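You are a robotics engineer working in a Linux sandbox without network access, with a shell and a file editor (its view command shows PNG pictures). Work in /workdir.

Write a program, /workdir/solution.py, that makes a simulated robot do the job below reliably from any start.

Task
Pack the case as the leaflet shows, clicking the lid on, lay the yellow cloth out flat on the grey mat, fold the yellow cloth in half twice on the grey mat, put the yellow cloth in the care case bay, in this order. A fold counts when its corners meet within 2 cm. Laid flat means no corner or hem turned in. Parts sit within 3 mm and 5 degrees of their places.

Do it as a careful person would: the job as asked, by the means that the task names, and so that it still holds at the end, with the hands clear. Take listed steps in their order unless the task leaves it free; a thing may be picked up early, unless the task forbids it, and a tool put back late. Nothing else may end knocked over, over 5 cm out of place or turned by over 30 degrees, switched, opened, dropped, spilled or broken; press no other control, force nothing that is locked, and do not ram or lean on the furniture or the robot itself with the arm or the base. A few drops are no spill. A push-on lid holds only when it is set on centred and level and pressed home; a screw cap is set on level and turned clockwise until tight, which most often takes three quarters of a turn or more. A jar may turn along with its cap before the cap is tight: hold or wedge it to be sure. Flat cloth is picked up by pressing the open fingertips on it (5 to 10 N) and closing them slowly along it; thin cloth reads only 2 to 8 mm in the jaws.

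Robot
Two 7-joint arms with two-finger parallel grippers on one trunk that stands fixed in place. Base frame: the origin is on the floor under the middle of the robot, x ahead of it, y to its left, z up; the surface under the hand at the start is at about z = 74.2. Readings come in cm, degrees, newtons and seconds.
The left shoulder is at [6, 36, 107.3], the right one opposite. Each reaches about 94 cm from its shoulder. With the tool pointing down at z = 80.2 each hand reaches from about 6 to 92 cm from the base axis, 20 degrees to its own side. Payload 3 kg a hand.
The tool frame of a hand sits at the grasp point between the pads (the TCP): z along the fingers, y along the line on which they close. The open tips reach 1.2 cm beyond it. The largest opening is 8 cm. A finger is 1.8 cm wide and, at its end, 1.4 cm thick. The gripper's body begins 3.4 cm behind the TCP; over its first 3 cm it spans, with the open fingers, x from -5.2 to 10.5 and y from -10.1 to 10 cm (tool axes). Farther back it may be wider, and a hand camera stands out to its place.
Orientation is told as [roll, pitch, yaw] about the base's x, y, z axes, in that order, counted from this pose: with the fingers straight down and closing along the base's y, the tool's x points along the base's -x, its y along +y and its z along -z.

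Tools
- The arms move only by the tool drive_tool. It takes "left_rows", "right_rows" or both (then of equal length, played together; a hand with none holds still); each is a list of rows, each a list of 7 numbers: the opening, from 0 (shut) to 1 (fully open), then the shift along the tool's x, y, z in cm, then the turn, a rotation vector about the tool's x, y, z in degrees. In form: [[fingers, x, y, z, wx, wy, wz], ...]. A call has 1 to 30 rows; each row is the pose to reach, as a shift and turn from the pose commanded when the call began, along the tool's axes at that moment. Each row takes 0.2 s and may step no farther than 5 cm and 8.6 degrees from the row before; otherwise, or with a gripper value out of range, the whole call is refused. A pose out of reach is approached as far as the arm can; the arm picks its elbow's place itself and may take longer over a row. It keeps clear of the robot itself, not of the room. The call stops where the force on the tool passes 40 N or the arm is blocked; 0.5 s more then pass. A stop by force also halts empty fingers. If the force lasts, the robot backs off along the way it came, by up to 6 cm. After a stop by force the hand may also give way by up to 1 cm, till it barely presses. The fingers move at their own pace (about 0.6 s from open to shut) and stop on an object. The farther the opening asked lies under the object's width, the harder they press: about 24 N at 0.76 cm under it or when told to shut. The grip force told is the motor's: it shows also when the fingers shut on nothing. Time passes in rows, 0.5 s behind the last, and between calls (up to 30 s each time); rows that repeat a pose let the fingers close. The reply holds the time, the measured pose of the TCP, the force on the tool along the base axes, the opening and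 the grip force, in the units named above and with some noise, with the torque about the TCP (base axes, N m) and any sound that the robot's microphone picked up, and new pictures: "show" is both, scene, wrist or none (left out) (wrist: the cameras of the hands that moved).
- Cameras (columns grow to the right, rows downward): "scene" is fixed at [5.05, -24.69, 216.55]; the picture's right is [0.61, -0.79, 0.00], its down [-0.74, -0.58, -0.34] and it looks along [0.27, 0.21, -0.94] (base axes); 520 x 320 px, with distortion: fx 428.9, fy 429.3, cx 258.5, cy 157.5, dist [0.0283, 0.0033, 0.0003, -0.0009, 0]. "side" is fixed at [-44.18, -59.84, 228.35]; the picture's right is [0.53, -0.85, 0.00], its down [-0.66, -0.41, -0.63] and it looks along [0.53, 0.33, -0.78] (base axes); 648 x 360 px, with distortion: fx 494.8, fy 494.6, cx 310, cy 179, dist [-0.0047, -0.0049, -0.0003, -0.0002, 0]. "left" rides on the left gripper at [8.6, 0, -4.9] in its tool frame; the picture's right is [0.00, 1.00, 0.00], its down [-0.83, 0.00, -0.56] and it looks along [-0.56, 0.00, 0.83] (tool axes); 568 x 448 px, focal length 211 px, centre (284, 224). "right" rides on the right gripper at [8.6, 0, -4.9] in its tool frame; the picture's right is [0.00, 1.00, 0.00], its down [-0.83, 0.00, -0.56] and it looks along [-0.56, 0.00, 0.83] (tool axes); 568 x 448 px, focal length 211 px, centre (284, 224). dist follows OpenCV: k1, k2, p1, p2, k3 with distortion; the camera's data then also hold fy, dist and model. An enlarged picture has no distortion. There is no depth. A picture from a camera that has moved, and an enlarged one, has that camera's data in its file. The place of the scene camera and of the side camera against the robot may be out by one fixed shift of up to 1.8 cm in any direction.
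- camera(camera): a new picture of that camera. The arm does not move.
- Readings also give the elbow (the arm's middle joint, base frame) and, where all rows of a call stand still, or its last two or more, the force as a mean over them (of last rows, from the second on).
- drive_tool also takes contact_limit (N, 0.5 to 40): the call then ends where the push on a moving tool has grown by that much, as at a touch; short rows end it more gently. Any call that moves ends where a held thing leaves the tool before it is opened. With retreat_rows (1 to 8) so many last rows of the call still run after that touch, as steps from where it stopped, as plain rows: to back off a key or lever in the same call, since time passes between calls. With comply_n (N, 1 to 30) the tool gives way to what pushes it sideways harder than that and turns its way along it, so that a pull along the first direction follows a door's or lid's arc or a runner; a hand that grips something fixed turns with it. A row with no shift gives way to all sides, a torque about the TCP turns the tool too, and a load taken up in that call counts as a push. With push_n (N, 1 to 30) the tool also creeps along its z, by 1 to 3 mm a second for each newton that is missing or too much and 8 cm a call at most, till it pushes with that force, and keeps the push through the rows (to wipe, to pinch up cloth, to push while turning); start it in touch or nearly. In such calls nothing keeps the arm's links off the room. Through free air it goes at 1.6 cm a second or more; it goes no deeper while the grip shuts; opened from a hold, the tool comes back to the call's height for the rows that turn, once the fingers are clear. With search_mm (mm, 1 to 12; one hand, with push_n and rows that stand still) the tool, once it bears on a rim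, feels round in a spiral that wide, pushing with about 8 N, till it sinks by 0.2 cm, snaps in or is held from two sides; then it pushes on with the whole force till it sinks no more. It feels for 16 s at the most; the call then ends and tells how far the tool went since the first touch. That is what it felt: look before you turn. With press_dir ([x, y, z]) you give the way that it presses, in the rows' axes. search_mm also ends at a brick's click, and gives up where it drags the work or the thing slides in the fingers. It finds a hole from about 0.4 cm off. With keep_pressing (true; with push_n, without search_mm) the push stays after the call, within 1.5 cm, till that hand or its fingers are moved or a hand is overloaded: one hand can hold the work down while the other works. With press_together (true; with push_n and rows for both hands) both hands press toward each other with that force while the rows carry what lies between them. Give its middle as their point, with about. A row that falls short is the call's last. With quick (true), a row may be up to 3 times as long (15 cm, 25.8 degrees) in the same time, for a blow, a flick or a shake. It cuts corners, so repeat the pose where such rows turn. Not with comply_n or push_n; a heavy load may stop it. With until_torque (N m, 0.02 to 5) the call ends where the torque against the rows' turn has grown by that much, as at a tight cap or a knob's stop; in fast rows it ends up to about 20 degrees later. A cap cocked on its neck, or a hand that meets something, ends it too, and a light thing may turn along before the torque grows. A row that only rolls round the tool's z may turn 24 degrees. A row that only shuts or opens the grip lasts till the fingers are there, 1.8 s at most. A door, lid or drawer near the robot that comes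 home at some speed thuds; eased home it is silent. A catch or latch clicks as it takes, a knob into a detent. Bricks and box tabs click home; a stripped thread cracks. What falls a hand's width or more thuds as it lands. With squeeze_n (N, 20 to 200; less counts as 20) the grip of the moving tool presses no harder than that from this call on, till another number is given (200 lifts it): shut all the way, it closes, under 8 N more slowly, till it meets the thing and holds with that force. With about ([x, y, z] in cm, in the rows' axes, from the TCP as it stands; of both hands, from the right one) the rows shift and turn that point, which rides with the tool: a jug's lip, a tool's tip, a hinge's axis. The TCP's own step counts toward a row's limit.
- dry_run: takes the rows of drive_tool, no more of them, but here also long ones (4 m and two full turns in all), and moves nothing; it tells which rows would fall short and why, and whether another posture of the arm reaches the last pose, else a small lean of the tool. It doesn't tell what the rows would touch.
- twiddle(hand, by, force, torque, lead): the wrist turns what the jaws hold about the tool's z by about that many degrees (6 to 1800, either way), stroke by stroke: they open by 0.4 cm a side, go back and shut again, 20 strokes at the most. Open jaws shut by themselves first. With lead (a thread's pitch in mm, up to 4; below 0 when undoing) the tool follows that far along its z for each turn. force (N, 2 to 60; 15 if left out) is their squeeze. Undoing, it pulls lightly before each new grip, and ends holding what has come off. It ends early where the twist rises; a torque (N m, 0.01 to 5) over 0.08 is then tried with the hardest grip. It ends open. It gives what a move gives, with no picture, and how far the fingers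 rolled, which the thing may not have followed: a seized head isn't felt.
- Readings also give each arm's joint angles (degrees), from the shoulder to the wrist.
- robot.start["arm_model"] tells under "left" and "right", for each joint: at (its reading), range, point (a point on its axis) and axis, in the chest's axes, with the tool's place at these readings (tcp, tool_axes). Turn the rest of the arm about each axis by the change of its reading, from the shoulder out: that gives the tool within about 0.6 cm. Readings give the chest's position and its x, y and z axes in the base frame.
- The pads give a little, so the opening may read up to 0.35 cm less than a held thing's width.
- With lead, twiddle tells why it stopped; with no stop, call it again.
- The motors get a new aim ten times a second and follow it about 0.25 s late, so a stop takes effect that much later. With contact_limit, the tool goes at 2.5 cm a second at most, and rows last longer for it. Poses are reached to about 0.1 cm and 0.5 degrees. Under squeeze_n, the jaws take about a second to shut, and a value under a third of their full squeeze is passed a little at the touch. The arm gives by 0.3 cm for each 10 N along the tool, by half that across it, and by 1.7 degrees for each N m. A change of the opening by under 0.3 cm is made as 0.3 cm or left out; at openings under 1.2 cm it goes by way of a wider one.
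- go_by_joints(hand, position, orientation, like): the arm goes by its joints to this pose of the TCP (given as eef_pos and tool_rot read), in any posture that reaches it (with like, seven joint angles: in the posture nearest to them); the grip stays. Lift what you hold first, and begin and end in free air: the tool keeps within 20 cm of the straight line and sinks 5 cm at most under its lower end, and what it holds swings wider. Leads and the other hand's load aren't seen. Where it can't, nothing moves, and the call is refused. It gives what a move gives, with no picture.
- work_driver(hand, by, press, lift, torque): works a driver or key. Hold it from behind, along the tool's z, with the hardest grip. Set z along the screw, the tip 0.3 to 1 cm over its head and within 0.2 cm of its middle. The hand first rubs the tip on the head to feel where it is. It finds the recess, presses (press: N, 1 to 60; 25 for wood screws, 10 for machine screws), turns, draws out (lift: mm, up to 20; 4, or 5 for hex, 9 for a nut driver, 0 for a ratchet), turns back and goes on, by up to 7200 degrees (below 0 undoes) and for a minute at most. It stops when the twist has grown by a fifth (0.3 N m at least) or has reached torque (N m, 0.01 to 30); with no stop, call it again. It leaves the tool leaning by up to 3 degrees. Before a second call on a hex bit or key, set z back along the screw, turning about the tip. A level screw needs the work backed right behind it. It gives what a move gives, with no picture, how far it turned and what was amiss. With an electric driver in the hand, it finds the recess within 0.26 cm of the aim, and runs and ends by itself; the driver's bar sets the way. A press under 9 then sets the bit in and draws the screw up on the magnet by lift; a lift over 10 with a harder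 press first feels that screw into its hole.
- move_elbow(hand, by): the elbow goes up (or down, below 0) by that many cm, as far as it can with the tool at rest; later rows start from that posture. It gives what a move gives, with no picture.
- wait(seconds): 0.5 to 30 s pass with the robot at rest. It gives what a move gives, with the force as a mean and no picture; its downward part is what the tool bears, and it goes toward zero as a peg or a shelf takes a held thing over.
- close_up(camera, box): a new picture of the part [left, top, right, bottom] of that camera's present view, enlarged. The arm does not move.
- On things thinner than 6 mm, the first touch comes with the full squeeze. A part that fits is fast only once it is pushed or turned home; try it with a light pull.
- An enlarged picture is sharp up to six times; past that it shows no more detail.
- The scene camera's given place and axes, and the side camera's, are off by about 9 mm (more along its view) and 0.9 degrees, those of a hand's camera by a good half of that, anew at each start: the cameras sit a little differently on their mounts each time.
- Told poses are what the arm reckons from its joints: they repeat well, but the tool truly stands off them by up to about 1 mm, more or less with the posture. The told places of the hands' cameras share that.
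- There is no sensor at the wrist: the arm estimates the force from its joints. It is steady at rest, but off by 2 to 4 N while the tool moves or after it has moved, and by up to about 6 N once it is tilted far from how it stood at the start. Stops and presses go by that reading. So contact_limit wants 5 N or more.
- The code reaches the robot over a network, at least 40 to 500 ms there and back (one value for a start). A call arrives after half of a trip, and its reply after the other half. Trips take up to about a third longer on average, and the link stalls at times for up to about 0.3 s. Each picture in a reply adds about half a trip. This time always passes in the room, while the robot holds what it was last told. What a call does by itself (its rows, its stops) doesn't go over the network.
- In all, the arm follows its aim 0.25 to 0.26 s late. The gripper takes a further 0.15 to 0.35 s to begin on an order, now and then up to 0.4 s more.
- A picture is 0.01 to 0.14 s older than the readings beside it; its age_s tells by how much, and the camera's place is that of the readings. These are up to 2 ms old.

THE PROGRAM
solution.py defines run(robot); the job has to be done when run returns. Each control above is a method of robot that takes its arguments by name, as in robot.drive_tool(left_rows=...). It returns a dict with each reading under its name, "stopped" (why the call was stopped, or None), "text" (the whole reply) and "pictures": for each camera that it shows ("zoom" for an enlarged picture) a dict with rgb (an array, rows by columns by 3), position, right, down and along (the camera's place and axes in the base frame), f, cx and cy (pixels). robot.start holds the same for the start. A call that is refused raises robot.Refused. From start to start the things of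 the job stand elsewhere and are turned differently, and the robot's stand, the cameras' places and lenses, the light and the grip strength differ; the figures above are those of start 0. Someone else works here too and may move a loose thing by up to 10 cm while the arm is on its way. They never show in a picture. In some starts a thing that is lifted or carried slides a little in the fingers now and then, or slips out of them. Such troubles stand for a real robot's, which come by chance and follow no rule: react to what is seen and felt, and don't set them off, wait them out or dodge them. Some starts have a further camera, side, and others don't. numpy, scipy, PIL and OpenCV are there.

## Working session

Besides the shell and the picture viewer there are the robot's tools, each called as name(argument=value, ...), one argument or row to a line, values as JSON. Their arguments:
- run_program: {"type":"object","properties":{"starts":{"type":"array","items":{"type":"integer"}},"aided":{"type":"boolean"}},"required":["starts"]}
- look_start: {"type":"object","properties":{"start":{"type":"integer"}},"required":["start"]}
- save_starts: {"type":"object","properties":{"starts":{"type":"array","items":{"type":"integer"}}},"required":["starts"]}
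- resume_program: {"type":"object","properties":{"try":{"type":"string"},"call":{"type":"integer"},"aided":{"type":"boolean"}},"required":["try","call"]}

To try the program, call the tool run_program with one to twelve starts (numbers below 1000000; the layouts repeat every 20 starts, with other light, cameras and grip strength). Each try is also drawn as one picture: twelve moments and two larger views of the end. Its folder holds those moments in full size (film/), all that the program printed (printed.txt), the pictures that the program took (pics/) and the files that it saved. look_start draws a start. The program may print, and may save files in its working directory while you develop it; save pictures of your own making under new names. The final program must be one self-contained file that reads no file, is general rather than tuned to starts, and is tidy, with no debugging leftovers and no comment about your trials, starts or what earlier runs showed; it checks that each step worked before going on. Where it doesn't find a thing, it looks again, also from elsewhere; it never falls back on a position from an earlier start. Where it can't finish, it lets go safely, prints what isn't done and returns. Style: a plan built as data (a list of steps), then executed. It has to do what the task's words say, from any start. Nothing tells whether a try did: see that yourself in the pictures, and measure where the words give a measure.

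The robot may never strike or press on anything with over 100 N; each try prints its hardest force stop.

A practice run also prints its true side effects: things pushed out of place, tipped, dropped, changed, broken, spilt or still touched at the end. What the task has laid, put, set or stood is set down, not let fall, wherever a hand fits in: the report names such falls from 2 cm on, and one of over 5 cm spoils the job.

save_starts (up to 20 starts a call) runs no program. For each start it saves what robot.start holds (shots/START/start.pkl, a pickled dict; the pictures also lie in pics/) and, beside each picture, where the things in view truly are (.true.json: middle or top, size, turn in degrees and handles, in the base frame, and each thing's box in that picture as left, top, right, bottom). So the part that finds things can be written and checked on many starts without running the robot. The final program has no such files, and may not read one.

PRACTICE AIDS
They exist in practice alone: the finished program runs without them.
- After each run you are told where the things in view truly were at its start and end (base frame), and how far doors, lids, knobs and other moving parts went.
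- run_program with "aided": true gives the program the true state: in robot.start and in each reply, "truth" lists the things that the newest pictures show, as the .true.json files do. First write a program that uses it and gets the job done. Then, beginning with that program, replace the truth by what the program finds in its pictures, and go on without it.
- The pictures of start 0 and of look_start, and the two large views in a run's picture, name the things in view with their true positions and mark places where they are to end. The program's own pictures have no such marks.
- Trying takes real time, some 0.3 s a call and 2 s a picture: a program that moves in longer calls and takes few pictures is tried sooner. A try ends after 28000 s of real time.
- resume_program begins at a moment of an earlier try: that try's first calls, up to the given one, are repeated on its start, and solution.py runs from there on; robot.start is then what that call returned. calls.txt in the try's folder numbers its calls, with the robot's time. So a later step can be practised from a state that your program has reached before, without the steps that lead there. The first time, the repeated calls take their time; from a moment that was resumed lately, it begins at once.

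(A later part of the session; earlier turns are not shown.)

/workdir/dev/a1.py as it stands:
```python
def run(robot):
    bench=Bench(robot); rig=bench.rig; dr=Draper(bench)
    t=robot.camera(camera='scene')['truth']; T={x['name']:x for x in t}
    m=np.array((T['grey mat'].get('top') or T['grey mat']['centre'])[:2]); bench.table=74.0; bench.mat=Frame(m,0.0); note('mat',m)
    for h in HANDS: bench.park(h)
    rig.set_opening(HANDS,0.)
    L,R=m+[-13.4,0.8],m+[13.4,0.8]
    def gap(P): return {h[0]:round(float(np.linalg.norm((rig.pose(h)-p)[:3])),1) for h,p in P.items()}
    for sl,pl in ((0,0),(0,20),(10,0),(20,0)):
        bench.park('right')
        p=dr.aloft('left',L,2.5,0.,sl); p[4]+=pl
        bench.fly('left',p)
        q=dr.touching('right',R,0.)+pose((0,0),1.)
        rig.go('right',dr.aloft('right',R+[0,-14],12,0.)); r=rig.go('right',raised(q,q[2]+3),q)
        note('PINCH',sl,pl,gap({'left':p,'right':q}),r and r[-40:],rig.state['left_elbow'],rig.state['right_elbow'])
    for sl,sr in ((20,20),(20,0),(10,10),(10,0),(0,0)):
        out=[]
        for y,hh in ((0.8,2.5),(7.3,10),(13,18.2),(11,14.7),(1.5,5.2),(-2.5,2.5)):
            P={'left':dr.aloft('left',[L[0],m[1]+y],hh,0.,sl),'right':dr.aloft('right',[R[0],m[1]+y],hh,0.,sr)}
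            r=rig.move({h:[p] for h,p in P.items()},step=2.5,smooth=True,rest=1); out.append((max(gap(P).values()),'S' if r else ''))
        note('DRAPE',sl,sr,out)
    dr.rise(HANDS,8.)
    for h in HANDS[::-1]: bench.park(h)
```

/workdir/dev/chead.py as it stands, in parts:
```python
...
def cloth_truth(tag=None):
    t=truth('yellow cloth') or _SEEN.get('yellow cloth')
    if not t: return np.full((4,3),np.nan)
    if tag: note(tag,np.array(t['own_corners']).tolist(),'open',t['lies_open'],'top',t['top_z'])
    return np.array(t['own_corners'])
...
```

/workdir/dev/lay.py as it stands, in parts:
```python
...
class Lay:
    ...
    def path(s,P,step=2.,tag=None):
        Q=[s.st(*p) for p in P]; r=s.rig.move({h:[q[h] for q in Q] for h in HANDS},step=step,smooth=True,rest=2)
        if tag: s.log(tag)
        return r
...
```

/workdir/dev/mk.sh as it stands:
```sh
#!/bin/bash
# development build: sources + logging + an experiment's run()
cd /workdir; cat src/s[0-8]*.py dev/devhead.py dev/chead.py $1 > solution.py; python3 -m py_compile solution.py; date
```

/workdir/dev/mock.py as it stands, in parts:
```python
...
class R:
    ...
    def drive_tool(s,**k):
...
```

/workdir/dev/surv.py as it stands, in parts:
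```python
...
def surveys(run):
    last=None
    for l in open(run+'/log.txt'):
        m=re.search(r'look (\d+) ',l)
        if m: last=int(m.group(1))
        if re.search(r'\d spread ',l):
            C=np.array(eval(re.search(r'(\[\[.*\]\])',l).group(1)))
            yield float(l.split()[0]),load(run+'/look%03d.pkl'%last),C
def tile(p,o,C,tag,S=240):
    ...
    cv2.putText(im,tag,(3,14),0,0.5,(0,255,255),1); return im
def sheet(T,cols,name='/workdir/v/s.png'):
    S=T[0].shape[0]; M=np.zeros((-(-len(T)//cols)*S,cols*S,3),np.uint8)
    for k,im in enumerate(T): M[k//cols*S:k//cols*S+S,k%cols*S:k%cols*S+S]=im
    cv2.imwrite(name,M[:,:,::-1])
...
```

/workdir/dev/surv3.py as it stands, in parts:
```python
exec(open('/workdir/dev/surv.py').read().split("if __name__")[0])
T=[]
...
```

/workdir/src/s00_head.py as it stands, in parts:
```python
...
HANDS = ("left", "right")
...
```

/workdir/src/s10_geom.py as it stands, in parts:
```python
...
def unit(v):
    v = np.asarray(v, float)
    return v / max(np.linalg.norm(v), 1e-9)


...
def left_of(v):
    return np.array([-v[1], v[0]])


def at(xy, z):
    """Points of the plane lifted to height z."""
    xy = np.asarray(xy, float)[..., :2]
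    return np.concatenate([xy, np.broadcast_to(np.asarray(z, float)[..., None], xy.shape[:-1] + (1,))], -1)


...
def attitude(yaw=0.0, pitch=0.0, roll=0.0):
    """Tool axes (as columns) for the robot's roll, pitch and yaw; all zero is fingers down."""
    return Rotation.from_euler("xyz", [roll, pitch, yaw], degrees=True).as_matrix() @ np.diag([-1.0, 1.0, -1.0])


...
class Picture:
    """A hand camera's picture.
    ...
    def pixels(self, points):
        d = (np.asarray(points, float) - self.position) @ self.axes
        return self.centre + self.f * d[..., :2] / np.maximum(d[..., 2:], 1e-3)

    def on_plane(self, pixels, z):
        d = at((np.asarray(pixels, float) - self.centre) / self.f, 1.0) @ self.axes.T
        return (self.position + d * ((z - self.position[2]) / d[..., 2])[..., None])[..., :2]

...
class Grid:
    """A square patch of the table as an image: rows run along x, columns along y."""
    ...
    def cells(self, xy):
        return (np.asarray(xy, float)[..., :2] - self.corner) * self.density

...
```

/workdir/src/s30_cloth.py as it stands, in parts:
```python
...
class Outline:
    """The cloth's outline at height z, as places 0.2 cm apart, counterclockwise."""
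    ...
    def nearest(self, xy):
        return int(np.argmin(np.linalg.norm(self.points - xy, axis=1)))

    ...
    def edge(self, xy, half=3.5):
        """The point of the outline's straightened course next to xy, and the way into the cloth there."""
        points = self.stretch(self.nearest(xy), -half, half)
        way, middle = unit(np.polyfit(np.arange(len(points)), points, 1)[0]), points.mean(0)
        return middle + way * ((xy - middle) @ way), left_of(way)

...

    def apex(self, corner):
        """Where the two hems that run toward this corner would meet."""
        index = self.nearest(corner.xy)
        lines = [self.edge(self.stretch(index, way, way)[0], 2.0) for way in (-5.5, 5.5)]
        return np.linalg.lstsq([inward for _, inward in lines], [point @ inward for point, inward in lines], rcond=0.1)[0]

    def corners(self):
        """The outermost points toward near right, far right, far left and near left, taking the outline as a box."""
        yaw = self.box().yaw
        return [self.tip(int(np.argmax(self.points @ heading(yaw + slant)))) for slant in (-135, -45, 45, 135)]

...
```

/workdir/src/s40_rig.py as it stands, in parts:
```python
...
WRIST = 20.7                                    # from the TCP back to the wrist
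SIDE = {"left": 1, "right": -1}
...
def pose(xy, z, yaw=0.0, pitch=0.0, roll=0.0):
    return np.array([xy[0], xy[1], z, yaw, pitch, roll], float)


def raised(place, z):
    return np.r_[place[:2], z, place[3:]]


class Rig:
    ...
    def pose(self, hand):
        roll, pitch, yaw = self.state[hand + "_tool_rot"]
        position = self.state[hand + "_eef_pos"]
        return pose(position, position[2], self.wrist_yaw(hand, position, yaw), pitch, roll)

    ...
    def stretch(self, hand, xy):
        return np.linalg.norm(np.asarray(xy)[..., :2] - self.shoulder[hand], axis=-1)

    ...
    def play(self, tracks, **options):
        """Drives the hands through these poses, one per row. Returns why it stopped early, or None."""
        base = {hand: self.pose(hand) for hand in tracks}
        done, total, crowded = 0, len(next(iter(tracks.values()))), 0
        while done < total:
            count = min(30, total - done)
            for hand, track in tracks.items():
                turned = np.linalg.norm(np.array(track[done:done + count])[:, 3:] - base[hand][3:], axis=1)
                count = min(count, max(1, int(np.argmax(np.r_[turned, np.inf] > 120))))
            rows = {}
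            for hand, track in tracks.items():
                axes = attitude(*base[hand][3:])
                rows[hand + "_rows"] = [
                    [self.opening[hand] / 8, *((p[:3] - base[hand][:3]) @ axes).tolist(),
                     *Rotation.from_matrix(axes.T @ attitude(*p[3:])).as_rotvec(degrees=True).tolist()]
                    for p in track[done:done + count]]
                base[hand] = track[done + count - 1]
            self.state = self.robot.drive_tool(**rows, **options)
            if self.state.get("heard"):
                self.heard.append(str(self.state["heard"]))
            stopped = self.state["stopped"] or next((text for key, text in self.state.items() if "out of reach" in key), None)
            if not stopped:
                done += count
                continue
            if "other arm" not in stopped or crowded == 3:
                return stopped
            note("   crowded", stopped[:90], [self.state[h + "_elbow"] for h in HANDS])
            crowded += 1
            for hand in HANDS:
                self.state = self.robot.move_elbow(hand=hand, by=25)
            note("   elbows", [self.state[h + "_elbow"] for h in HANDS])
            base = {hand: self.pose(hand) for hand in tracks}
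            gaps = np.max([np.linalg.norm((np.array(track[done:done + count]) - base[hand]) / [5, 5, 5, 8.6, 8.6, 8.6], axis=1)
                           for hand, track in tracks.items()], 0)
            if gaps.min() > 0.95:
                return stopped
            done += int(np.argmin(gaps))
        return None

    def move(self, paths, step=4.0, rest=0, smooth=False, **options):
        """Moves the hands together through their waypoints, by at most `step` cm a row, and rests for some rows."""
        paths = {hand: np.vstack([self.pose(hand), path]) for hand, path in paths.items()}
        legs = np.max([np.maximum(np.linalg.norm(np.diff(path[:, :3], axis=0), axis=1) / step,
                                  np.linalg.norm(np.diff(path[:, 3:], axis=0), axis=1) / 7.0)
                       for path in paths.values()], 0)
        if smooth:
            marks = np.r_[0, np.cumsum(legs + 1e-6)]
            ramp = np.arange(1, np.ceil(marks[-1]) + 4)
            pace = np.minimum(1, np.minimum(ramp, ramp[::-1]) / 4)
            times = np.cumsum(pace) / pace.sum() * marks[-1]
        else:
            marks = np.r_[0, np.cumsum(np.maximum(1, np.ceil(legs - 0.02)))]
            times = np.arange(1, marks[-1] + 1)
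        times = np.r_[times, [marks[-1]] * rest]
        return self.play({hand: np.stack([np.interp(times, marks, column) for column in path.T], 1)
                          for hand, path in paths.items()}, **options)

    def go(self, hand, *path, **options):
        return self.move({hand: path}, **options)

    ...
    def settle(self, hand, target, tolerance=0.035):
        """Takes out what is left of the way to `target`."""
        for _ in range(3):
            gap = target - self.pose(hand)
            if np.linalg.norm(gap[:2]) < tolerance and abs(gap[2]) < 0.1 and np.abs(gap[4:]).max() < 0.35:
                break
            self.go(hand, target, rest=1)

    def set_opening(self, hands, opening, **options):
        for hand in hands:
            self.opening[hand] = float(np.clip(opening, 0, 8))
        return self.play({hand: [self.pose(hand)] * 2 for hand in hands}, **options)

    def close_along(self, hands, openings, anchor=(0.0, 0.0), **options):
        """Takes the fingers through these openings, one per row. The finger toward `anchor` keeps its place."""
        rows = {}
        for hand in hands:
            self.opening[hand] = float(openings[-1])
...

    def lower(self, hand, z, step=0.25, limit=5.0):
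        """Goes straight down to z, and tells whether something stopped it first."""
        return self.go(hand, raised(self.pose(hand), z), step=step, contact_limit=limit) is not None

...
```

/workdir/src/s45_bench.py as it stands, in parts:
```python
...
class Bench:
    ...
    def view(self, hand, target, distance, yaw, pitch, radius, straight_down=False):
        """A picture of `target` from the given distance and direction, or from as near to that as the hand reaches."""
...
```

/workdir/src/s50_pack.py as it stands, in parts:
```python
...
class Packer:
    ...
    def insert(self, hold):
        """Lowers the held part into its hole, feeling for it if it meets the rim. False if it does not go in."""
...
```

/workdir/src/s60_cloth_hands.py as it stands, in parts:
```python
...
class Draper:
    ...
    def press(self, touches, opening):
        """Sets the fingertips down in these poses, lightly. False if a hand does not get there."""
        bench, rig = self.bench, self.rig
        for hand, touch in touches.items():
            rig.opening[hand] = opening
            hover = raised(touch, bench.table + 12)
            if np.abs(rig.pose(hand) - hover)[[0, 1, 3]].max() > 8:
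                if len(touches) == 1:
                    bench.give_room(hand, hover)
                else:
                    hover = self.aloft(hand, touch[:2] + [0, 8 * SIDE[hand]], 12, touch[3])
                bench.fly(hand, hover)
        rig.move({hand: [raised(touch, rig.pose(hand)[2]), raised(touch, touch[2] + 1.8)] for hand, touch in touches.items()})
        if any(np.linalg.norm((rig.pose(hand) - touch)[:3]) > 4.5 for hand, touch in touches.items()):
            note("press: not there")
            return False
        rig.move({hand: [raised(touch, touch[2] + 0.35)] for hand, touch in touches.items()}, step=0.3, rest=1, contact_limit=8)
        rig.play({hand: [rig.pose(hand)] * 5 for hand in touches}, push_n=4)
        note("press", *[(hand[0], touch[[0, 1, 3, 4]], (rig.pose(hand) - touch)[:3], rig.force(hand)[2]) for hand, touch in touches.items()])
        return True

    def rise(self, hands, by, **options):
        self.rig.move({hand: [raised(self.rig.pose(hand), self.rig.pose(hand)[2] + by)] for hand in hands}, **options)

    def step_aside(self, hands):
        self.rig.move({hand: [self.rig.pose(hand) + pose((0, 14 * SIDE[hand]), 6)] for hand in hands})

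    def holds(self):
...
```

```bash
cd /workdir; for s in 17 18 10 3 11; do grep -v look runs/085_start$s/log.txt | cut -c13-230 | sed 's/array//g; s/  */ /g; s/the arm would meet the other arm//'; done
```

```text
mat [ 61. -18.5]
NEIGH -20 {'r': 1.1} None [([ 24., 28., 133.]), ([ 32., -25., 123.])]
NEIGH -200 {'r': 1.0} None [([ 23., 26., 133.]), ([ 34., -29., 122.])]
PINCH1 {'l': 1.1, 'r': 1.0} None [([ 31., 20., 121.]), ([ 36., -36., 119.])]
DRAPE [(0.1, ''), (0.1, ''), (0.2, ''), (0.1, ''), (0.1, '')] [([ 31., 18., 119.]), ([ 36., -37., 120.])]
 crowded row 2 (row 2: ; short by 3.4 cm and 0.0 degrees) [[29.8, 18.62, 121.42], [33.79, -37.49, 124.29]]
 elbows [[26.89, 16.2, 122.8], [33.59, -36.11, 124.8]]
 crowded row 1 (row 1: ; short by 1.1 cm and 0.0 degrees) [[26.38, 16.81, 124.11], [33.59, -36.19, 124.82]]
 elbows [[24.01, 14.89, 124.59], [33.09, -33.9, 125.41]]
 crowded row 1 (row 1: ; short by 0.7 cm and 0.0 degrees) [[23.9, 15.0, 124.79], [33.09, -33.9, 125.41]]
 elbows [[23.9, 15.0, 124.79], [33.09, -33.9, 125.41]]
 STOP row 1 (row 1: ; short by 0.6 cm and 0.0 degrees) None
PINCH2 {'l': 1.0, 'r': 1.0} None [([ 34., 27., 120.]), ([ 31., -40., 128.])]
FOLD2 [(0.1, ''), (0.1, ''), (0.1, ''), (0.1, '')] [([ 35., 28., 120.]), ([ 32., -39., 127.])]
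mat [66. -3.5]
NEIGH -20 {'r': 1.0} None [([ 25., 31., 133.]), ([ 34., -21., 115.])]
NEIGH -200 {'r': 1.1} None [([ 26., 32., 133.]), ([ 35., -22., 114.])]
 crowded row 3 (row 3: ; short by 1.0 cm and 0.0 degrees) [[29.3, 32.0, 129.9], [37.39, -31.5, 115.2]]
 elbows [[24.11, 25.3, 132.32], [37.1, -30.8, 116.0]]
 crowded row 1 (row 1: ; short by 0.6 cm and 0.0 degrees) [[24.21, 25.19, 132.19], [37.09, -30.59, 115.79]]
 elbows [[24.21, 25.3, 132.2], [37.09, -30.59, 115.79]]
 crowded row 1 (row 1: ; short by 0.5 cm and 0.0 degrees) [[24.19, 25.2, 132.19], [37.09, -30.4, 115.69]]
 elbows [[24.19, 25.2, 132.19], [37.09, -30.4, 115.69]]
PINCH1 {'l': 0.9, 'r': 1.0} None [([ 28., 22., 127.]), ([ 38., -30., 109.])]
DRAPE [(0.1, ''), (0.1, ''), (0.1, ''), (0.1, ''), (0.1, '')] [([ 28., 21., 126.]), ([ 38., -33., 110.])]
untwist None [-6.3, 66.3, 55.4, 80.9, -62.4, 72.0, -28.6]
PINCH2 {'l': 1.0, 'r': 1.0} None [([ 35., 35., 122.]), ([ 33., -28., 125.])]
FOLD2 [(0.2, ''), (0.1, ''), (0.1, ''), (0.1, '')] [([ 34., 35., 125.]), ([ 32., -27., 126.])]
untwist None [163.4, -81.4, -116.1, 66.1, -70.6, 70.3, 1.2]
SIDE {'l': 1.0, 'r': 1.0}
SIDE done [([ 49.16, 4.13, 103.78, -105.5 , -6.5 , 1.9 ]), ([ 60.25, -14.93, 103.75, 44.3 , -4.8 , 5. ])] [([ 11., 31., 139.]), ([ 28., -53., 124.])]
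mat [56. 1.5]
 STOP stopped in row 12 (left hand): the force on the tool passed its limit at 40 N (the readings are from after the None
untwist stopped in row 12 (left hand): the force on the tool passed its limit at 40 N (the readings are from after the stop); the commanded pose is now the measured one [19.8, -1.4, -1.7, 162.1, 37.0, 19.2, -36.9]
 STOP stopped in row 8 (left hand): the force on the tool passed its limit at 45 N (the readings are from after the None
NEIGH -20 {'r': 1.0} None [([ 13., 34., 139.]), ([ 30., -18., 120.])]
 STOP stopped in row 14 (left hand): the force on the tool passed its limit at 40 N (the readings are from after the None
untwist stopped in row 14 (left hand): the force on the tool passed its limit at 40 N (the readings are from after the stop); the commanded pose is now the measured one [94.9, -10.8, -84.4, 163.5, 5.4, 15.6, -194.9]
 STOP stopped in row 7 (left hand): the force on the tool passed its limit at 40 N (the readings are from after the None
NEIGH -200 {'r': 1.0} None [([ 14., 37., 139.]), ([ 32., -21., 119.])]
PINCH1 {'l': 1.0, 'r': 1.0} None [([ 26., 26., 131.]), ([ 35., -24., 117.])]
DRAPE [(0.1, ''), (0.1, ''), (0.1, ''), (0.1, ''), (0.1, '')] [([ 26., 25., 131.]), ([ 35., -26., 118.])]
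PINCH2 {'l': 1.1, 'r': 1.1} None [([ 32., 39., 127.]), ([ 33., -33., 126.])]
FOLD2 [(0.1, ''), (0.0, ''), (0.0, ''), (0.1, '')] [([ 32., 39., 126.]), ([ 34., -31., 124.])]
SIDE {'l': 1.0, 'r': 0.9}
SIDE done [([ 39.1 , 10.58, 104.42, -90.1 , -7. , -0.1 ]), ([ 47.49, -9.78, 104.31, 44.7 , -4.7 , 4.6 ])] [([ -7., 22., 134.]), ([ 16., -45., 137.])]
mat [61. 1.5]
NEIGH -20 {'r': 1.0} None [([ 23., 32., 135.]), ([ 31., -18., 116.])]
untwist None [123.2, -38.0, -127.0, 147.4, -61.3, 20.0, -149.6]
NEIGH -200 {'r': 1.1} None [([ 24., 54., 128.]), ([ 33., -20., 116.])]
 crowded row 2 (row 2: ; short by 0.4 cm and 0.0 degrees) [[18.31, 24.81, 135.42], [33.6, -23.59, 119.6]]
 elbows [[18.29, 24.91, 135.4], [33.59, -23.6, 119.5]]
PINCH1 {'l': 1.0, 'r': 1.1} None [([ 22., 20., 131.]), ([ 35., -23., 114.])]
DRAPE [(0.1, ''), (0.1, ''), (0.1, ''), (0.2, ''), (0.1, '')] [([ 22., 18., 130.]), ([ 36., -24., 115.])]
PINCH2 {'l': 1.0, 'r': 1.1} None [([ 30., 28., 128.]), ([ 34., -33., 124.])]
FOLD2 [(0.1, ''), (0.0, ''), (0.1, ''), (0.1, '')] [([ 31., 28., 127.]), ([ 35., -31., 123.])]
SIDE {'l': 1.1, 'r': 0.9}
SIDE done [([ 44.16, 9.13, 103.74, -105.6 , -6.9 , 1.7 ]), ([ 55.15, -10. , 103.71, 43.9 , -4.8 , 5.3 ])] [([ 6., 35., 140.]), ([ 17., -37., 138.])]
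mat [ 46. -18.5]
 STOP stopped in row 15 (left hand): the force on the tool passed its limit at 40 N (the readings are from after the None
untwist stopped in row 15 (left hand): the force on the tool passed its limit at 40 N (the readings are from after the stop); the commanded pose is now the measured one [49.6, 13.8, -0.5, 155.3, 74.6, 8.0, -44.9]
 STOP stopped in row 8 (left hand): the force on the tool passed its limit at 40 N (the readings are from after the None
NEIGH -20 {'r': 1.1} None [([ 16., 24., 136.]), ([ 29., -26., 128.])]
 STOP stopped in row 15 (left hand): the force on the tool passed its limit at 40 N (the readings are from after the None
untwist stopped in row 15 (left hand): the force on the tool passed its limit at 40 N (the readings are from after the stop); the commanded pose is now the measured one [128.7, -50.1, -114.6, 154.0, -92.0, 32.3, -105.4
NEIGH -200 {'r': 1.0} None [([ 20., 28., 136.]), ([ 31., -30., 127.])]
untwist None [-44.4, -64.0, 99.3, 125.7, 72.9, 67.9, 15.4]
PINCH1 {'l': 1.0, 'r': 1.0} None [([ 18., 14., 128.]), ([ 32., -38., 128.])]
DRAPE [(0.1, ''), (0.0, ''), (0.0, ''), (0.1, ''), (0.1, '')] [([ 18., 12., 126.]), ([ 31., -40., 128.])]
PINCH2 {'l': 0.9, 'r': 1.0} None [([ 29., 23., 127.]), ([ 25., -39., 133.])]
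FOLD2 [(0.1, ''), (0.1, ''), (0.1, ''), (0.1, '')] [([ 29., 23., 126.]), ([ 28., -40., 131.])]
```

```bash
cd /workdir; python3 - <<'E'
p='src/s40_rig.py'; s=open(p).read()
s=s.replace('''            crowded += 1
            for hand in HANDS:
                self.state = self.robot.move_elbow(hand=hand, by=25)
''','''            crowded += 1
            self.part_elbows()
''').replace("crowded == 3:","crowded == 5:")
s=s.replace('''    def move(self, paths''','''    def part_elbows(self):
        """Swings an elbow that points toward the other arm up, and one that points away farther out."""
        for hand in HANDS:
            place = self.pose(hand)
            wrist = (place[:3] - WRIST * attitude(*place[3:])[:, 2])[:2]
            aside = (self.state[hand + "_elbow"][:2] - self.shoulder[hand]) @ left_of(unit(wrist - self.shoulder[hand]))
            if self.state[hand + "_elbow"][2] > self.shoulder_height or aside * SIDE[hand] < 0:
                self.state = self.robot.move_elbow(hand=hand, by=25 if aside * SIDE[hand] < -2 else -4)

    def move(self, paths''')
open(p,'w').write(s)
p='dev/a1.py'; s=open(p).read()
s=s.replace("((0,0),(0,20),(10,0),(20,0))","((0,0),(0,20),(0,0))").replace("((20,20),(20,0),(10,10),(10,0),(0,0))","((0,0),)")
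s=s.replace("    dr.rise(HANDS,8.)\n","    dr.rise(HANDS,8.); dr.step_aside(['right']); dr.step_aside(['left'])\n")
open(p,'w').write(s)
E
dev/mk.sh dev/a1.py
```

```text
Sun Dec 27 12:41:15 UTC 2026
```

run_program(
  starts=[17,18,12],
  aided=true,
)

```text
start 17: the program ran to its end; ended at 83 s after 41 calls; force stops 0; side effects: none; picture: runs/086_start17/film.png
truly, at the start (base frame, cm): polish bottle middle [51.5, 10.8, 78.4], turned -168.0 degrees; wax tin middle [41.4, 16.5, 75.8], turned 177.0 degrees; rouge stick middle [42.0, 5.9, 77.0], turned -105.0 degrees; wax brush middle [46.0, 28.5, 77.8], turned 4.0 degrees; red lid middle [51.6, 1.7, 74.8], turned 53.0 degrees; yellow cloth middle [67.3, 19.4, 75.7], its own corners [[66.4, 30.3, 74.1], [64.6, 21.2, 74.1], [78.0, 12.3, 74.1], [56.1, 14.7, 74.1]], 33% lying open; grey mat top [61.0, -18.5, 74.2], turned -90.0 degrees; care case bay top [54.1, -51.0, 74.6], turned -90.0 degrees; pine care case middle [58.0, -51.0, 75.7], turned -90.0 degrees; leaflet middle [90.6, -32.6, 87.3], turned -92.0 degrees
truly, at the end (base frame, cm): polish bottle middle [51.5, 10.8, 78.4], turned -168.0 degrees; wax tin middle [41.4, 16.5, 75.8], turned 177.0 degrees; rouge stick middle [42.0, 5.9, 77.0], turned -105.0 degrees; wax brush middle [46.0, 28.5, 77.8], turned 4.0 degrees; red lid middle [51.6, 1.7, 74.8], turned 53.0 degrees; yellow cloth middle [67.3, 19.4, 75.7], its own corners [[66.4, 30.3, 74.1], [64.6, 21.2, 74.1], [78.0, 12.3, 74.1], [56.1, 14.7, 74.1]], 33% lying open; grey mat top [61.0, -18.5, 74.2], turned -90.0 degrees; care case bay top [54.1, -51.0, 74.6], turned -90.0 degrees; pine care case middle [58.0, -51.0, 75.7], turned -90.0 degrees

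start 18: the program ran to its end; ended at 103 s after 41 calls; force stops 0; side effects: none; picture: runs/086_start18/film.png
truly, at the start (base frame, cm): polish bottle middle [55.7, 20.2, 78.4], turned 29.0 degrees; wax tin middle [51.8, 30.8, 75.8], turned 109.0 degrees; rouge stick middle [69.6, 19.0, 77.0], turned 81.0 degrees; wax brush middle [61.9, 39.5, 77.8], turned -44.0 degrees; red lid middle [47.8, 21.3, 74.6], turned -117.0 degrees; yellow cloth middle [72.7, 28.9, 76.0], its own corners [[70.0, 39.7, 74.1], [68.3, 30.1, 74.1], [84.3, 23.8, 74.1], [66.4, 21.4, 74.1]], 28% lying open; grey mat top [66.0, -3.5, 74.2], turned -90.0 degrees; care case bay top [59.1, -36.0, 74.6], turned -90.0 degrees; pine care case middle [63.0, -36.0, 75.7], turned -90.0 degrees
truly, at the end (base frame, cm): polish bottle middle [55.7, 20.2, 78.4], turned 29.0 degrees; wax tin middle [51.8, 30.8, 75.8], turned 109.0 degrees; rouge stick middle [69.6, 19.0, 77.0], turned 81.0 degrees; wax brush middle [61.9, 39.5, 77.8], turned -44.0 degrees; red lid middle [47.8, 21.3, 74.6], turned -117.0 degrees; yellow cloth middle [72.7, 28.9, 76.0], its own corners [[70.0, 39.7, 74.1], [68.3, 30.1, 74.1], [84.3, 23.8, 74.1], [66.4, 21.4, 74.1]], 28% lying open; grey mat top [66.0, -3.5, 74.2], turned -90.0 degrees; care case bay top [59.1, -36.0, 74.6], turned -90.0 degrees

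start 12: the program ran to its end; ended at 87 s after 38 calls; force stops 0; side effects: none; picture: runs/086_start12/film.png
truly, at the start (base frame, cm): polish bottle middle [46.3, 13.5, 78.4], turned 70.0 degrees; wax tin middle [36.3, 15.0, 75.8], turned -177.0 degrees; rouge stick middle [50.1, 7.6, 77.0], turned 98.0 degrees; wax brush middle [54.9, 11.0, 77.8], turned 166.0 degrees; red lid middle [35.4, 4.6, 74.6], turned 115.0 degrees; yellow cloth middle [68.0, 17.3, 75.8], its own corners [[64.8, 30.5, 74.8], [64.4, 19.1, 75.4], [78.5, 9.2, 74.1], [60.7, 16.9, 74.1]], 30% lying open; grey mat top [56.0, -18.5, 74.2], turned -90.0 degrees; care case bay top [49.1, -51.0, 74.6], turned -90.0 degrees; pine care case middle [53.0, -51.0, 75.7], turned -90.0 degrees; leaflet middle [88.0, -52.9, 87.3], turned -85.0 degrees
truly, at the end (base frame, cm): polish bottle middle [46.3, 13.5, 78.4], turned 70.0 degrees; wax tin middle [36.3, 15.0, 75.8], turned -177.0 degrees; rouge stick middle [50.1, 7.6, 77.0], turned 98.0 degrees; wax brush middle [54.9, 11.0, 77.8], turned 166.0 degrees; red lid middle [35.4, 4.6, 74.6], turned 115.0 degrees; yellow cloth middle [68.0, 17.3, 75.8], its own corners [[64.8, 30.5, 74.8], [64.4, 19.1, 75.4], [78.5, 9.2, 74.1], [60.7, 16.9, 74.1]], 30% lying open; grey mat top [56.0, -18.5, 74.2], turned -90.0 degrees; care case bay top [49.1, -51.0, 74.6], turned -90.0 degrees; pine care case middle [53.0, -51.0, 75.7], turned -90.0 degrees
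```

```bash
cd /workdir; for s in 17 18 12; do grep -v look runs/086_start$s/log.txt | cut -c13-230 | sed 's/array//g; s/  */ /g; s/the arm would meet the other arm//'; done
```

```text
mat [ 61. -18.5]
PINCH 0 0 {'l': 0.2, 'r': 0.2} None [27.71, 16.4, 121.8] [34.7, -26.91, 119.91]
PINCH 0 20 {'l': 0.1, 'r': 0.2} None [30.62, 17.31, 117.91] [33.5, -23.0, 119.2]
PINCH 0 0 {'l': 0.1, 'r': 0.1} None [27.5, 16.3, 121.99] [33.09, -21.79, 118.78]
 crowded row 5 (row 5: ; short by 1.5 cm and 0.0 degrees) [[26.91, 19.4, 126.12], [31.51, -20.9, 121.0]]
 elbows [[32.99, 25.3, 122.2], [31.9, -21.9, 121.29]]
 crowded row 1 (row 1: ; short by 0.6 cm and 0.0 degrees) [[32.8, 25.91, 122.9], [31.9, -21.9, 121.29]]
 elbows [[35.61, 28.9, 119.21], [33.0, -24.99, 121.91]]
 crowded row 1 (row 1: ; short by 0.5 cm and 0.0 degrees) [[35.5, 28.79, 119.3], [33.0, -24.99, 121.91]]
 elbows [[35.99, 29.51, 118.39], [33.0, -24.99, 121.91]]
 crowded stopped in row 2 (left hand): the arm was blocked (arm near the other arm); the commanded [[35.99, 29.51, 118.52], [33.0, -24.99, 121.91]]
 elbows [[36.89, 30.59, 116.52], [33.0, -24.99, 121.91]]
 crowded stopped in row 2 (left hand): the arm was blocked (arm near the other arm); the commanded [[36.79, 30.6, 116.59], [33.0, -24.99, 121.91]]
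 elbows [[37.88, 32.1, 113.18], [36.71, -37.29, 118.31]]
DRAPE 0 0 [(0.1, ''), (0.1, ''), (0.1, ''), (0.1, ''), (0.1, ''), (0.1, '')]
mat [66. -3.5]
PINCH 0 0 {'l': 0.1, 'r': 0.1} None [29.02, 23.2, 126.61] [38.0, -29.51, 108.9]
 crowded row 2 (row 2: ; short by 1.5 cm and 1.0 degrees) [[31.91, 24.51, 123.4], [37.91, -35.2, 114.4]]
 elbows [[35.6, 30.72, 119.89], [38.38, -37.79, 110.6]]
 crowded row 1 (row 1: ; short by 0.5 cm and 0.0 degrees) [[35.6, 30.72, 119.89], [38.5, -37.11, 110.41]]
 elbows [[37.4, 34.5, 116.1], [38.61, -38.19, 106.82]]
 crowded row 1 (row 1: ; short by 0.4 cm and 0.0 degrees) [[37.4, 34.5, 116.1], [38.6, -38.1, 106.81]]
 elbows [[38.09, 36.4, 113.22], [38.6, -38.1, 106.81]]
 crowded row 1 (row 1: ; short by 0.3 cm and 1.0 degrees) [[38.09, 36.4, 113.22], [38.6, -38.1, 106.81]]
 elbows [[38.09, 36.4, 113.22], [38.6, -38.1, 106.81]]
 crowded row 1 (row 1: ; short by 0.4 cm and 1.0 degrees) [[38.09, 36.4, 113.22], [38.6, -38.1, 106.81]]
 elbows [[38.09, 36.4, 113.22], [38.6, -38.1, 106.81]]
 STOP row 1 (row 1: ; short by 0.4 cm and 1.0 degrees) None
PINCH 0 20 {'l': 0.1, 'r': 9.9} er arm; short by 0.4 cm and 1.0 degrees) [38.09, 36.4, 113.22] [38.6, -38.1, 106.81]
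untwist None [-15.0, 64.5, 59.2, 107.5, -70.4, 55.2, 78.9]
PINCH 0 0 {'l': 0.1, 'r': 0.1} None [26.38, 19.91, 127.11] [38.3, -31.99, 105.2]
DRAPE 0 0 [(0.1, ''), (0.1, ''), (0.1, ''), (0.1, ''), (0.1, ''), (0.1, '')]
mat [ 56. -18.5]
PINCH 0 0 {'l': 0.1, 'r': 0.1} None [26.5, 16.61, 123.78] [33.11, -27.8, 123.59]
PINCH 0 20 {'l': 0.1, 'r': 0.2} None [29.81, 17.9, 120.51] [31.29, -22.5, 122.91]
PINCH 0 0 {'l': 0.0, 'r': 0.1} None [26.41, 16.49, 123.83] [30.81, -21.12, 122.49]
 crowded row 3 (row 3: ; short by 0.9 cm and 0.0 degrees) [[22.91, 23.21, 132.1], [27.41, -20.01, 126.01]]
 elbows [[30.01, 29.4, 128.4], [28.21, -21.89, 126.6]]
 crowded row 2 (row 2: ; short by 1.7 cm and 0.0 degrees) [[29.51, 30.02, 129.2], [27.79, -21.7, 126.98]]
 elbows [[33.29, 33.51, 125.12], [27.79, -21.7, 126.98]]
 crowded row 1 (row 1: ; short by 1.4 cm and 0.0 degrees) [[33.21, 33.72, 125.3], [27.79, -21.7, 126.98]]
 elbows [[33.21, 33.72, 125.3], [27.79, -21.7, 126.98]]
 crowded row 1 (row 1: ; short by 1.4 cm and 0.0 degrees) [[33.21, 33.72, 125.3], [30.4, -27.8, 127.4]]
 elbows [[35.1, 35.6, 122.1], [33.99, -36.2, 124.11]]
DRAPE 0 0 [(0.0, ''), (0.2, ''), (0.0, ''), (0.1, ''), (0.1, ''), (0.1, '')]
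```

```bash
cd /workdir; python3 - <<'E'
def sub(p,pairs):
    s=open(p).read()
    for a,b in pairs:
        assert s.count(a)==1,(p,a,s.count(a))
        s=s.replace(a,b)
    open(p,'w').write(s)
s=open('src/s40_rig.py').read()
old=s[s.index('        rows = {}\n        for hand in hands:\n            self.opening[hand] = float(openings[-1])'):s.index('    def lower(self')]
sub('src/s40_rig.py',[(old,'''        for _ in range(3):
            rows = {}
            for hand in hands:
                self.opening[hand] = float(openings[-1])
                drift = at(anchor, 0.0) @ attitude(*self.pose(hand)[3:]) / 2
                rows[hand + "_rows"] = [[float(opening) / 8, *((openings[0] - opening) * drift).tolist(), 0.0, 0.0, 0.0]
                                        for opening in openings]
            self.state = self.robot.drive_tool(**rows, **options)
            width = max(self.width(hand) for hand in hands)
            if not self.state["stopped"] or width < openings[-1] + 0.7:
                break
            note("    close again", self.state["stopped"][:80], width)
            openings = [width] * 3 + [opening for opening in openings if opening < width]

''')])
sub('src/s60_cloth_hands.py',[
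('''        rig.move({hand: [raised(touch, rig.pose(hand)[2]), raised(touch, touch[2] + 1.8)] for hand, touch in touches.items()})
''','''        for hand, touch in touches.items():
            rig.go(hand, raised(touch, rig.pose(hand)[2]), raised(touch, touch[2] + 1.8))
'''),
('''        self.rig.move({hand: [self.rig.pose(hand) + pose((0, 14 * SIDE[hand]), 6)] for hand in hands})
''','''        for hand in sorted(hands, key=SIDE.get):
            self.rig.go(hand, self.rig.pose(hand) + pose((0, 14 * SIDE[hand]), 6))
'''),
])
s=open('src/s30_cloth.py').read()
old=s[s.index('    def apex(self'):s.index('    def corners(self')]
sub('src/s30_cloth.py',[(old,'''    def apex(self, xy):
        """Where the two hems that run toward a corner near xy would meet."""
        index = self.nearest(xy)
        lines = [self.edge(self.stretch(index, way, way)[0], 2.2) for way in (-6.2, 6.2)]
        return np.linalg.lstsq([inward for _, inward in lines], [point @ inward for point, inward in lines], rcond=0.1)[0]

''')])
E
cat > dev/t_curl.py <<'E'
import sys,glob,pickle,re
sys.path.insert(0,'/workdir/dev')
src=''.join(open(f).read() for f in sorted(glob.glob('/workdir/src/s[0-3]*.py')))
note=lambda *a:None
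exec(src)
def load(f):
    d=pickle.load(open(f,'rb')); p=Picture.__new__(Picture); p.__dict__.update(d); p.rgb=d['rgb'].astype(np.float32); return p
np.set_printoptions(precision=1,suppress=True,linewidth=200)
tiles=[]
for run in sorted(glob.glob('/workdir/runs/083_start*')):
    L=open(run+'/log.txt').read().split('\n'); last=None
    for i,l in enumerate(L):
        m=re.search(r'look (\d+)',l)
        if m: last=int(m.group(1))
        m=re.search(r'curl \[ *(\S+) +(\S+?) *\] \[.*\] (\S+) true',l)
        if not m: continue
        p=load(run+'/look%03d.pkl'%last); apex=np.array([float(m.group(1)),float(m.group(2))]); old=float(m.group(3))
        t=[x for x in p.truth or [] if x['name']=='yellow cloth']
        if not t: continue
        C=np.array(t[0]['own_corners']); cen=C.mean(0)[:2]; k=np.argmin(np.linalg.norm(C[:,:2]-apex,axis=1))
        out=unit(apex-cen); z=74.35
        close=Outline(p,apex,z,11); a=close.apex(apex+3*out); new=np.linalg.norm(close.points[close.nearest(a)]-a)
        short=np.linalg.norm(C[k,:2]-a)
        if max(old,new,short)>0.85 or C[k,2]>75.2:
            print(run[-2:],l[:6],last,'old %.2f new %.2f true short %.1f z %.1f'%(old,new,short,C[k,2]-74.2))
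            g=Grid(apex,8,12.5); im=np.ascontiguousarray(np.clip(np.nan_to_num(g.view(p,z)),0,255).astype(np.uint8)[::-1,::-1])
            px=lambda xy:tuple(int(round(v)) for v in (g.size-1-g.cells(xy))[::-1])
            cv2.drawMarker(im,px(a),(0,0,255),cv2.MARKER_CROSS,8,1); cv2.circle(im,px(p.on_plane(p.pixels(C[k]),z)),3,(255,0,0),1)
            cv2.putText(im,'%s/%d %.1f %.1f z%.1f'%(run[-2:],last,old,new,C[k,2]-74.2),(2,12),0,0.45,(0,255,255),1); tiles.append(im)
n=len(tiles); cols=7; M=np.zeros((-(-n//cols)*200,cols*200,3),np.uint8)
for k,im in enumerate(tiles): M[k//cols*200:k//cols*200+200,k%cols*200:k%cols*200+200]=im
cv2.imwrite('/workdir/v/s.png',M[:,:,::-1])
E
python3 dev/t_curl.py
```

```text
21  588.2 42 old 1.56 new 2.08 true short 1.3 z 1.9
21  956.4 61 old 0.51 new 1.78 true short 4.1 z 0.1
21  967.7 63 old 2.12 new 1.72 true short 2.7 z 0.1
21 1000.2 66 old 0.82 new 1.97 true short 4.3 z 0.1
21 1011.4 68 old 1.16 new 1.71 true short 2.7 z 0.1
21 1070.2 72 old 0.73 new 1.68 true short 4.5 z 0.2
21 1082.5 74 old 1.60 new 1.57 true short 2.3 z 0.1
21 1142.5 78 old 1.01 new 1.83 true short 4.6 z 0.2
21 1163.2 80 old 1.98 new 0.35 true short 4.3 z 0.1
24  633.1 48 old 1.25 new 1.44 true short 1.6 z 1.1
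26  784.8 50 old 1.41 new 1.37 true short 0.8 z 1.4
26  825.8 54 old 0.94 new 0.83 true short 0.8 z 0.1
26  829.9 55 old 1.52 new 1.47 true short 0.9 z 1.1
26  902.1 61 old 1.21 new 1.20 true short 1.1 z 0.4
26  968.6 66 old 0.89 new 0.77 true short 0.6 z 0.1
28  709.2 44 old 0.72 new 1.03 true short 0.8 z 0.3
28  747.1 49 old 0.83 new 0.86 true short 0.9 z 0.5
30  643.8 44 old 0.88 new 0.65 true short 0.3 z 0.1
30  647.6 45 old 1.01 new 0.92 true short 0.5 z 1.0
37 1028.4 62 old 0.60 new 1.06 true short 0.9 z 0.1
45  881.5 48 old 1.12 new 0.93 true short 0.8 z 0.1
58  553.6 42 old 0.97 new 0.28 true short 1.1 z 0.6
58  561.4 43 old 1.06 new 1.71 true short 1.4 z 0.1
58  630.5 49 old 0.79 new 0.90 true short 0.6 z 0.1
58  665.8 53 old 0.59 new 0.22 true short 0.9 z 0.5
58  673.9 54 old 1.06 new 1.72 true short 1.3 z 0.1
58  920.2 69 old 0.93 new 0.81 true short 0.5 z 0.1
58 1005.4 76 old 0.88 new 1.08 true short 0.8 z 0.1
58 1086.9 83 old 0.99 new 0.99 true short 0.7 z 0.1
58 1171.6 90 old 0.85 new 0.94 true short 0.6 z 0.1
58 1256.7 97 old 0.94 new 1.01 true short 0.7 z 0.1
58 1341.7 104 old 0.84 new 0.86 true short 0.5 z 0.1
```

View /workdir/v/s.png

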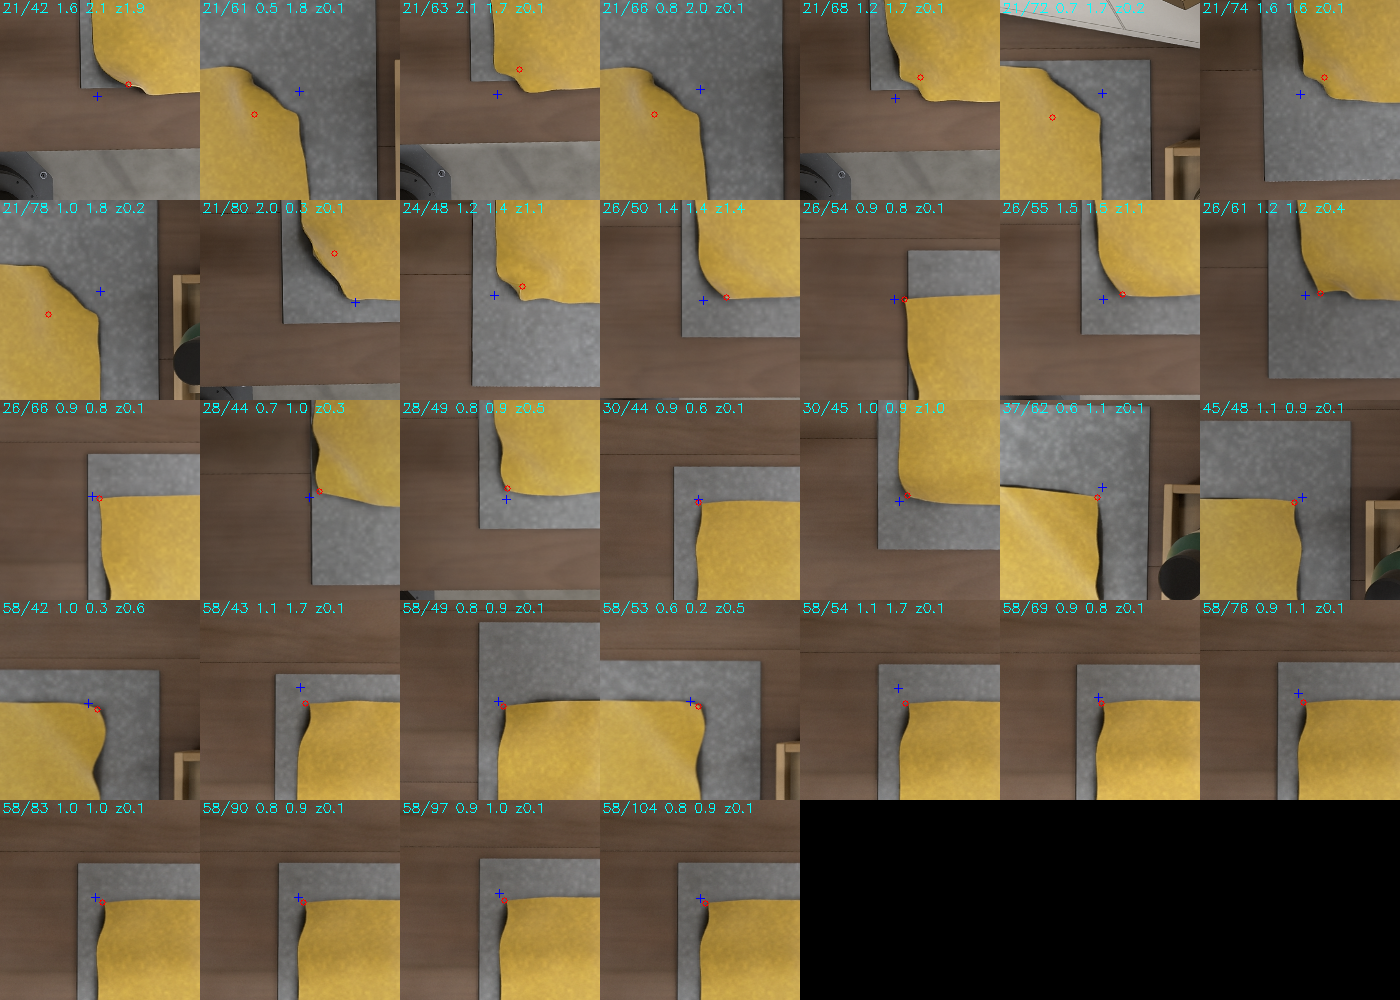

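```bash
cd /workdir; python3 - <<'E'
s=open('dev/t_curl.py').read()
s=s.replace("a=close.apex(apex+3*out); new=np.linalg.norm(close.points[close.nearest(a)]-a)","""P=close.points; A=[]
        for reach in (5,8):
            b,f=np.roll(P,reach,0)-P,np.roll(P,-reach,0)-P
            ang=np.degrees(np.arctan2(f[:,0]*b[:,1]-f[:,1]*b[:,0],(b*f).sum(1)))%360
            near=np.linalg.norm(P-apex,axis=1)<5; A.append(ang[near].min())
        a=P[near][np.argmin(ang[near])]; new=A[1]; ALL.append((A[0],A[1],C[k,2]-74.2,np.linalg.norm(C[k,:2]-a),run[-2:]+'/%d'%last))""")
s=s.replace("tiles=[]","tiles=[]; ALL=[]").replace("if max(old,new,short)>0.85 or C[k,2]>75.2:","if new>99 or C[k,2]>75.0:").replace("            print(run[-2:]","            0 and print(run[-2:]")
s+="""
ALL.sort(key=lambda a:-a[1]); print(len(ALL))
for a in ALL[:40]: print('%.0f %.0f z%.1f d%.1f %s'%a,end=' | ')
print(np.percentile([a[1] for a in ALL],[0,10,50,75]))
"""
open('dev/t_curl2.py','w').write(s)
E
python3 dev/t_curl2.py
```

```text
160
148 148 z1.1 d0.8 26/55 | 142 143 z1.4 d1.4 26/50 | 141 135 z1.9 d1.4 21/42 | 133 134 z0.1 d3.4 21/61 | 145 134 z1.0 d0.6 30/45 | 133 132 z0.2 d4.0 21/78 | 130 132 z0.1 d3.6 21/66 | 144 131 z0.6 d0.3 24/58 | 131 130 z0.1 d1.9 21/68 | 132 130 z0.2 d3.7 21/72 | 138 129 z0.6 d0.3 58/42 | 139 128 z0.6 d0.3 24/53 | 139 128 z0.6 d0.2 58/48 | 138 128 z0.5 d0.4 58/98 | 136 128 z0.5 d0.4 58/91 | 138 127 z0.5 d0.4 28/54 | 134 127 z0.5 d0.4 58/70 | 134 127 z0.5 d0.4 58/84 | 136 126 z0.5 d0.5 58/63 | 124 126 z1.1 d1.2 24/48 | 126 126 z0.1 d1.7 21/74 | 131 125 z0.5 d0.4 58/77 | 134 125 z0.5 d0.2 28/49 | 134 124 z0.5 d0.4 58/105 | 136 124 z0.6 d0.3 31/46 | 128 123 z0.6 d0.5 58/50 | 130 123 z0.4 d0.3 34/51 | 132 122 z0.6 d0.4 58/44 | 128 121 z0.6 d0.5 58/55 | 124 121 z0.1 d1.9 21/63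 | 129 121 z0.5 d0.2 58/61 | 131 120 z0.3 d0.3 28/44 | 129 120 z0.5 d0.2 58/53 | 128 119 z0.4 d0.4 34/46 | 126 117 z0.6 d0.3 22/40 | 123 117 z0.6 d0.4 58/96 | 123 116 z0.6 d0.3 58/89 | 123 116 z0.5 d0.2 58/68 | 124 116 z0.7 d0.5 45/50 | 124 115 z0.1 d0.2 21/46 | [ 89.3  95.8 106.8 115.1]
```

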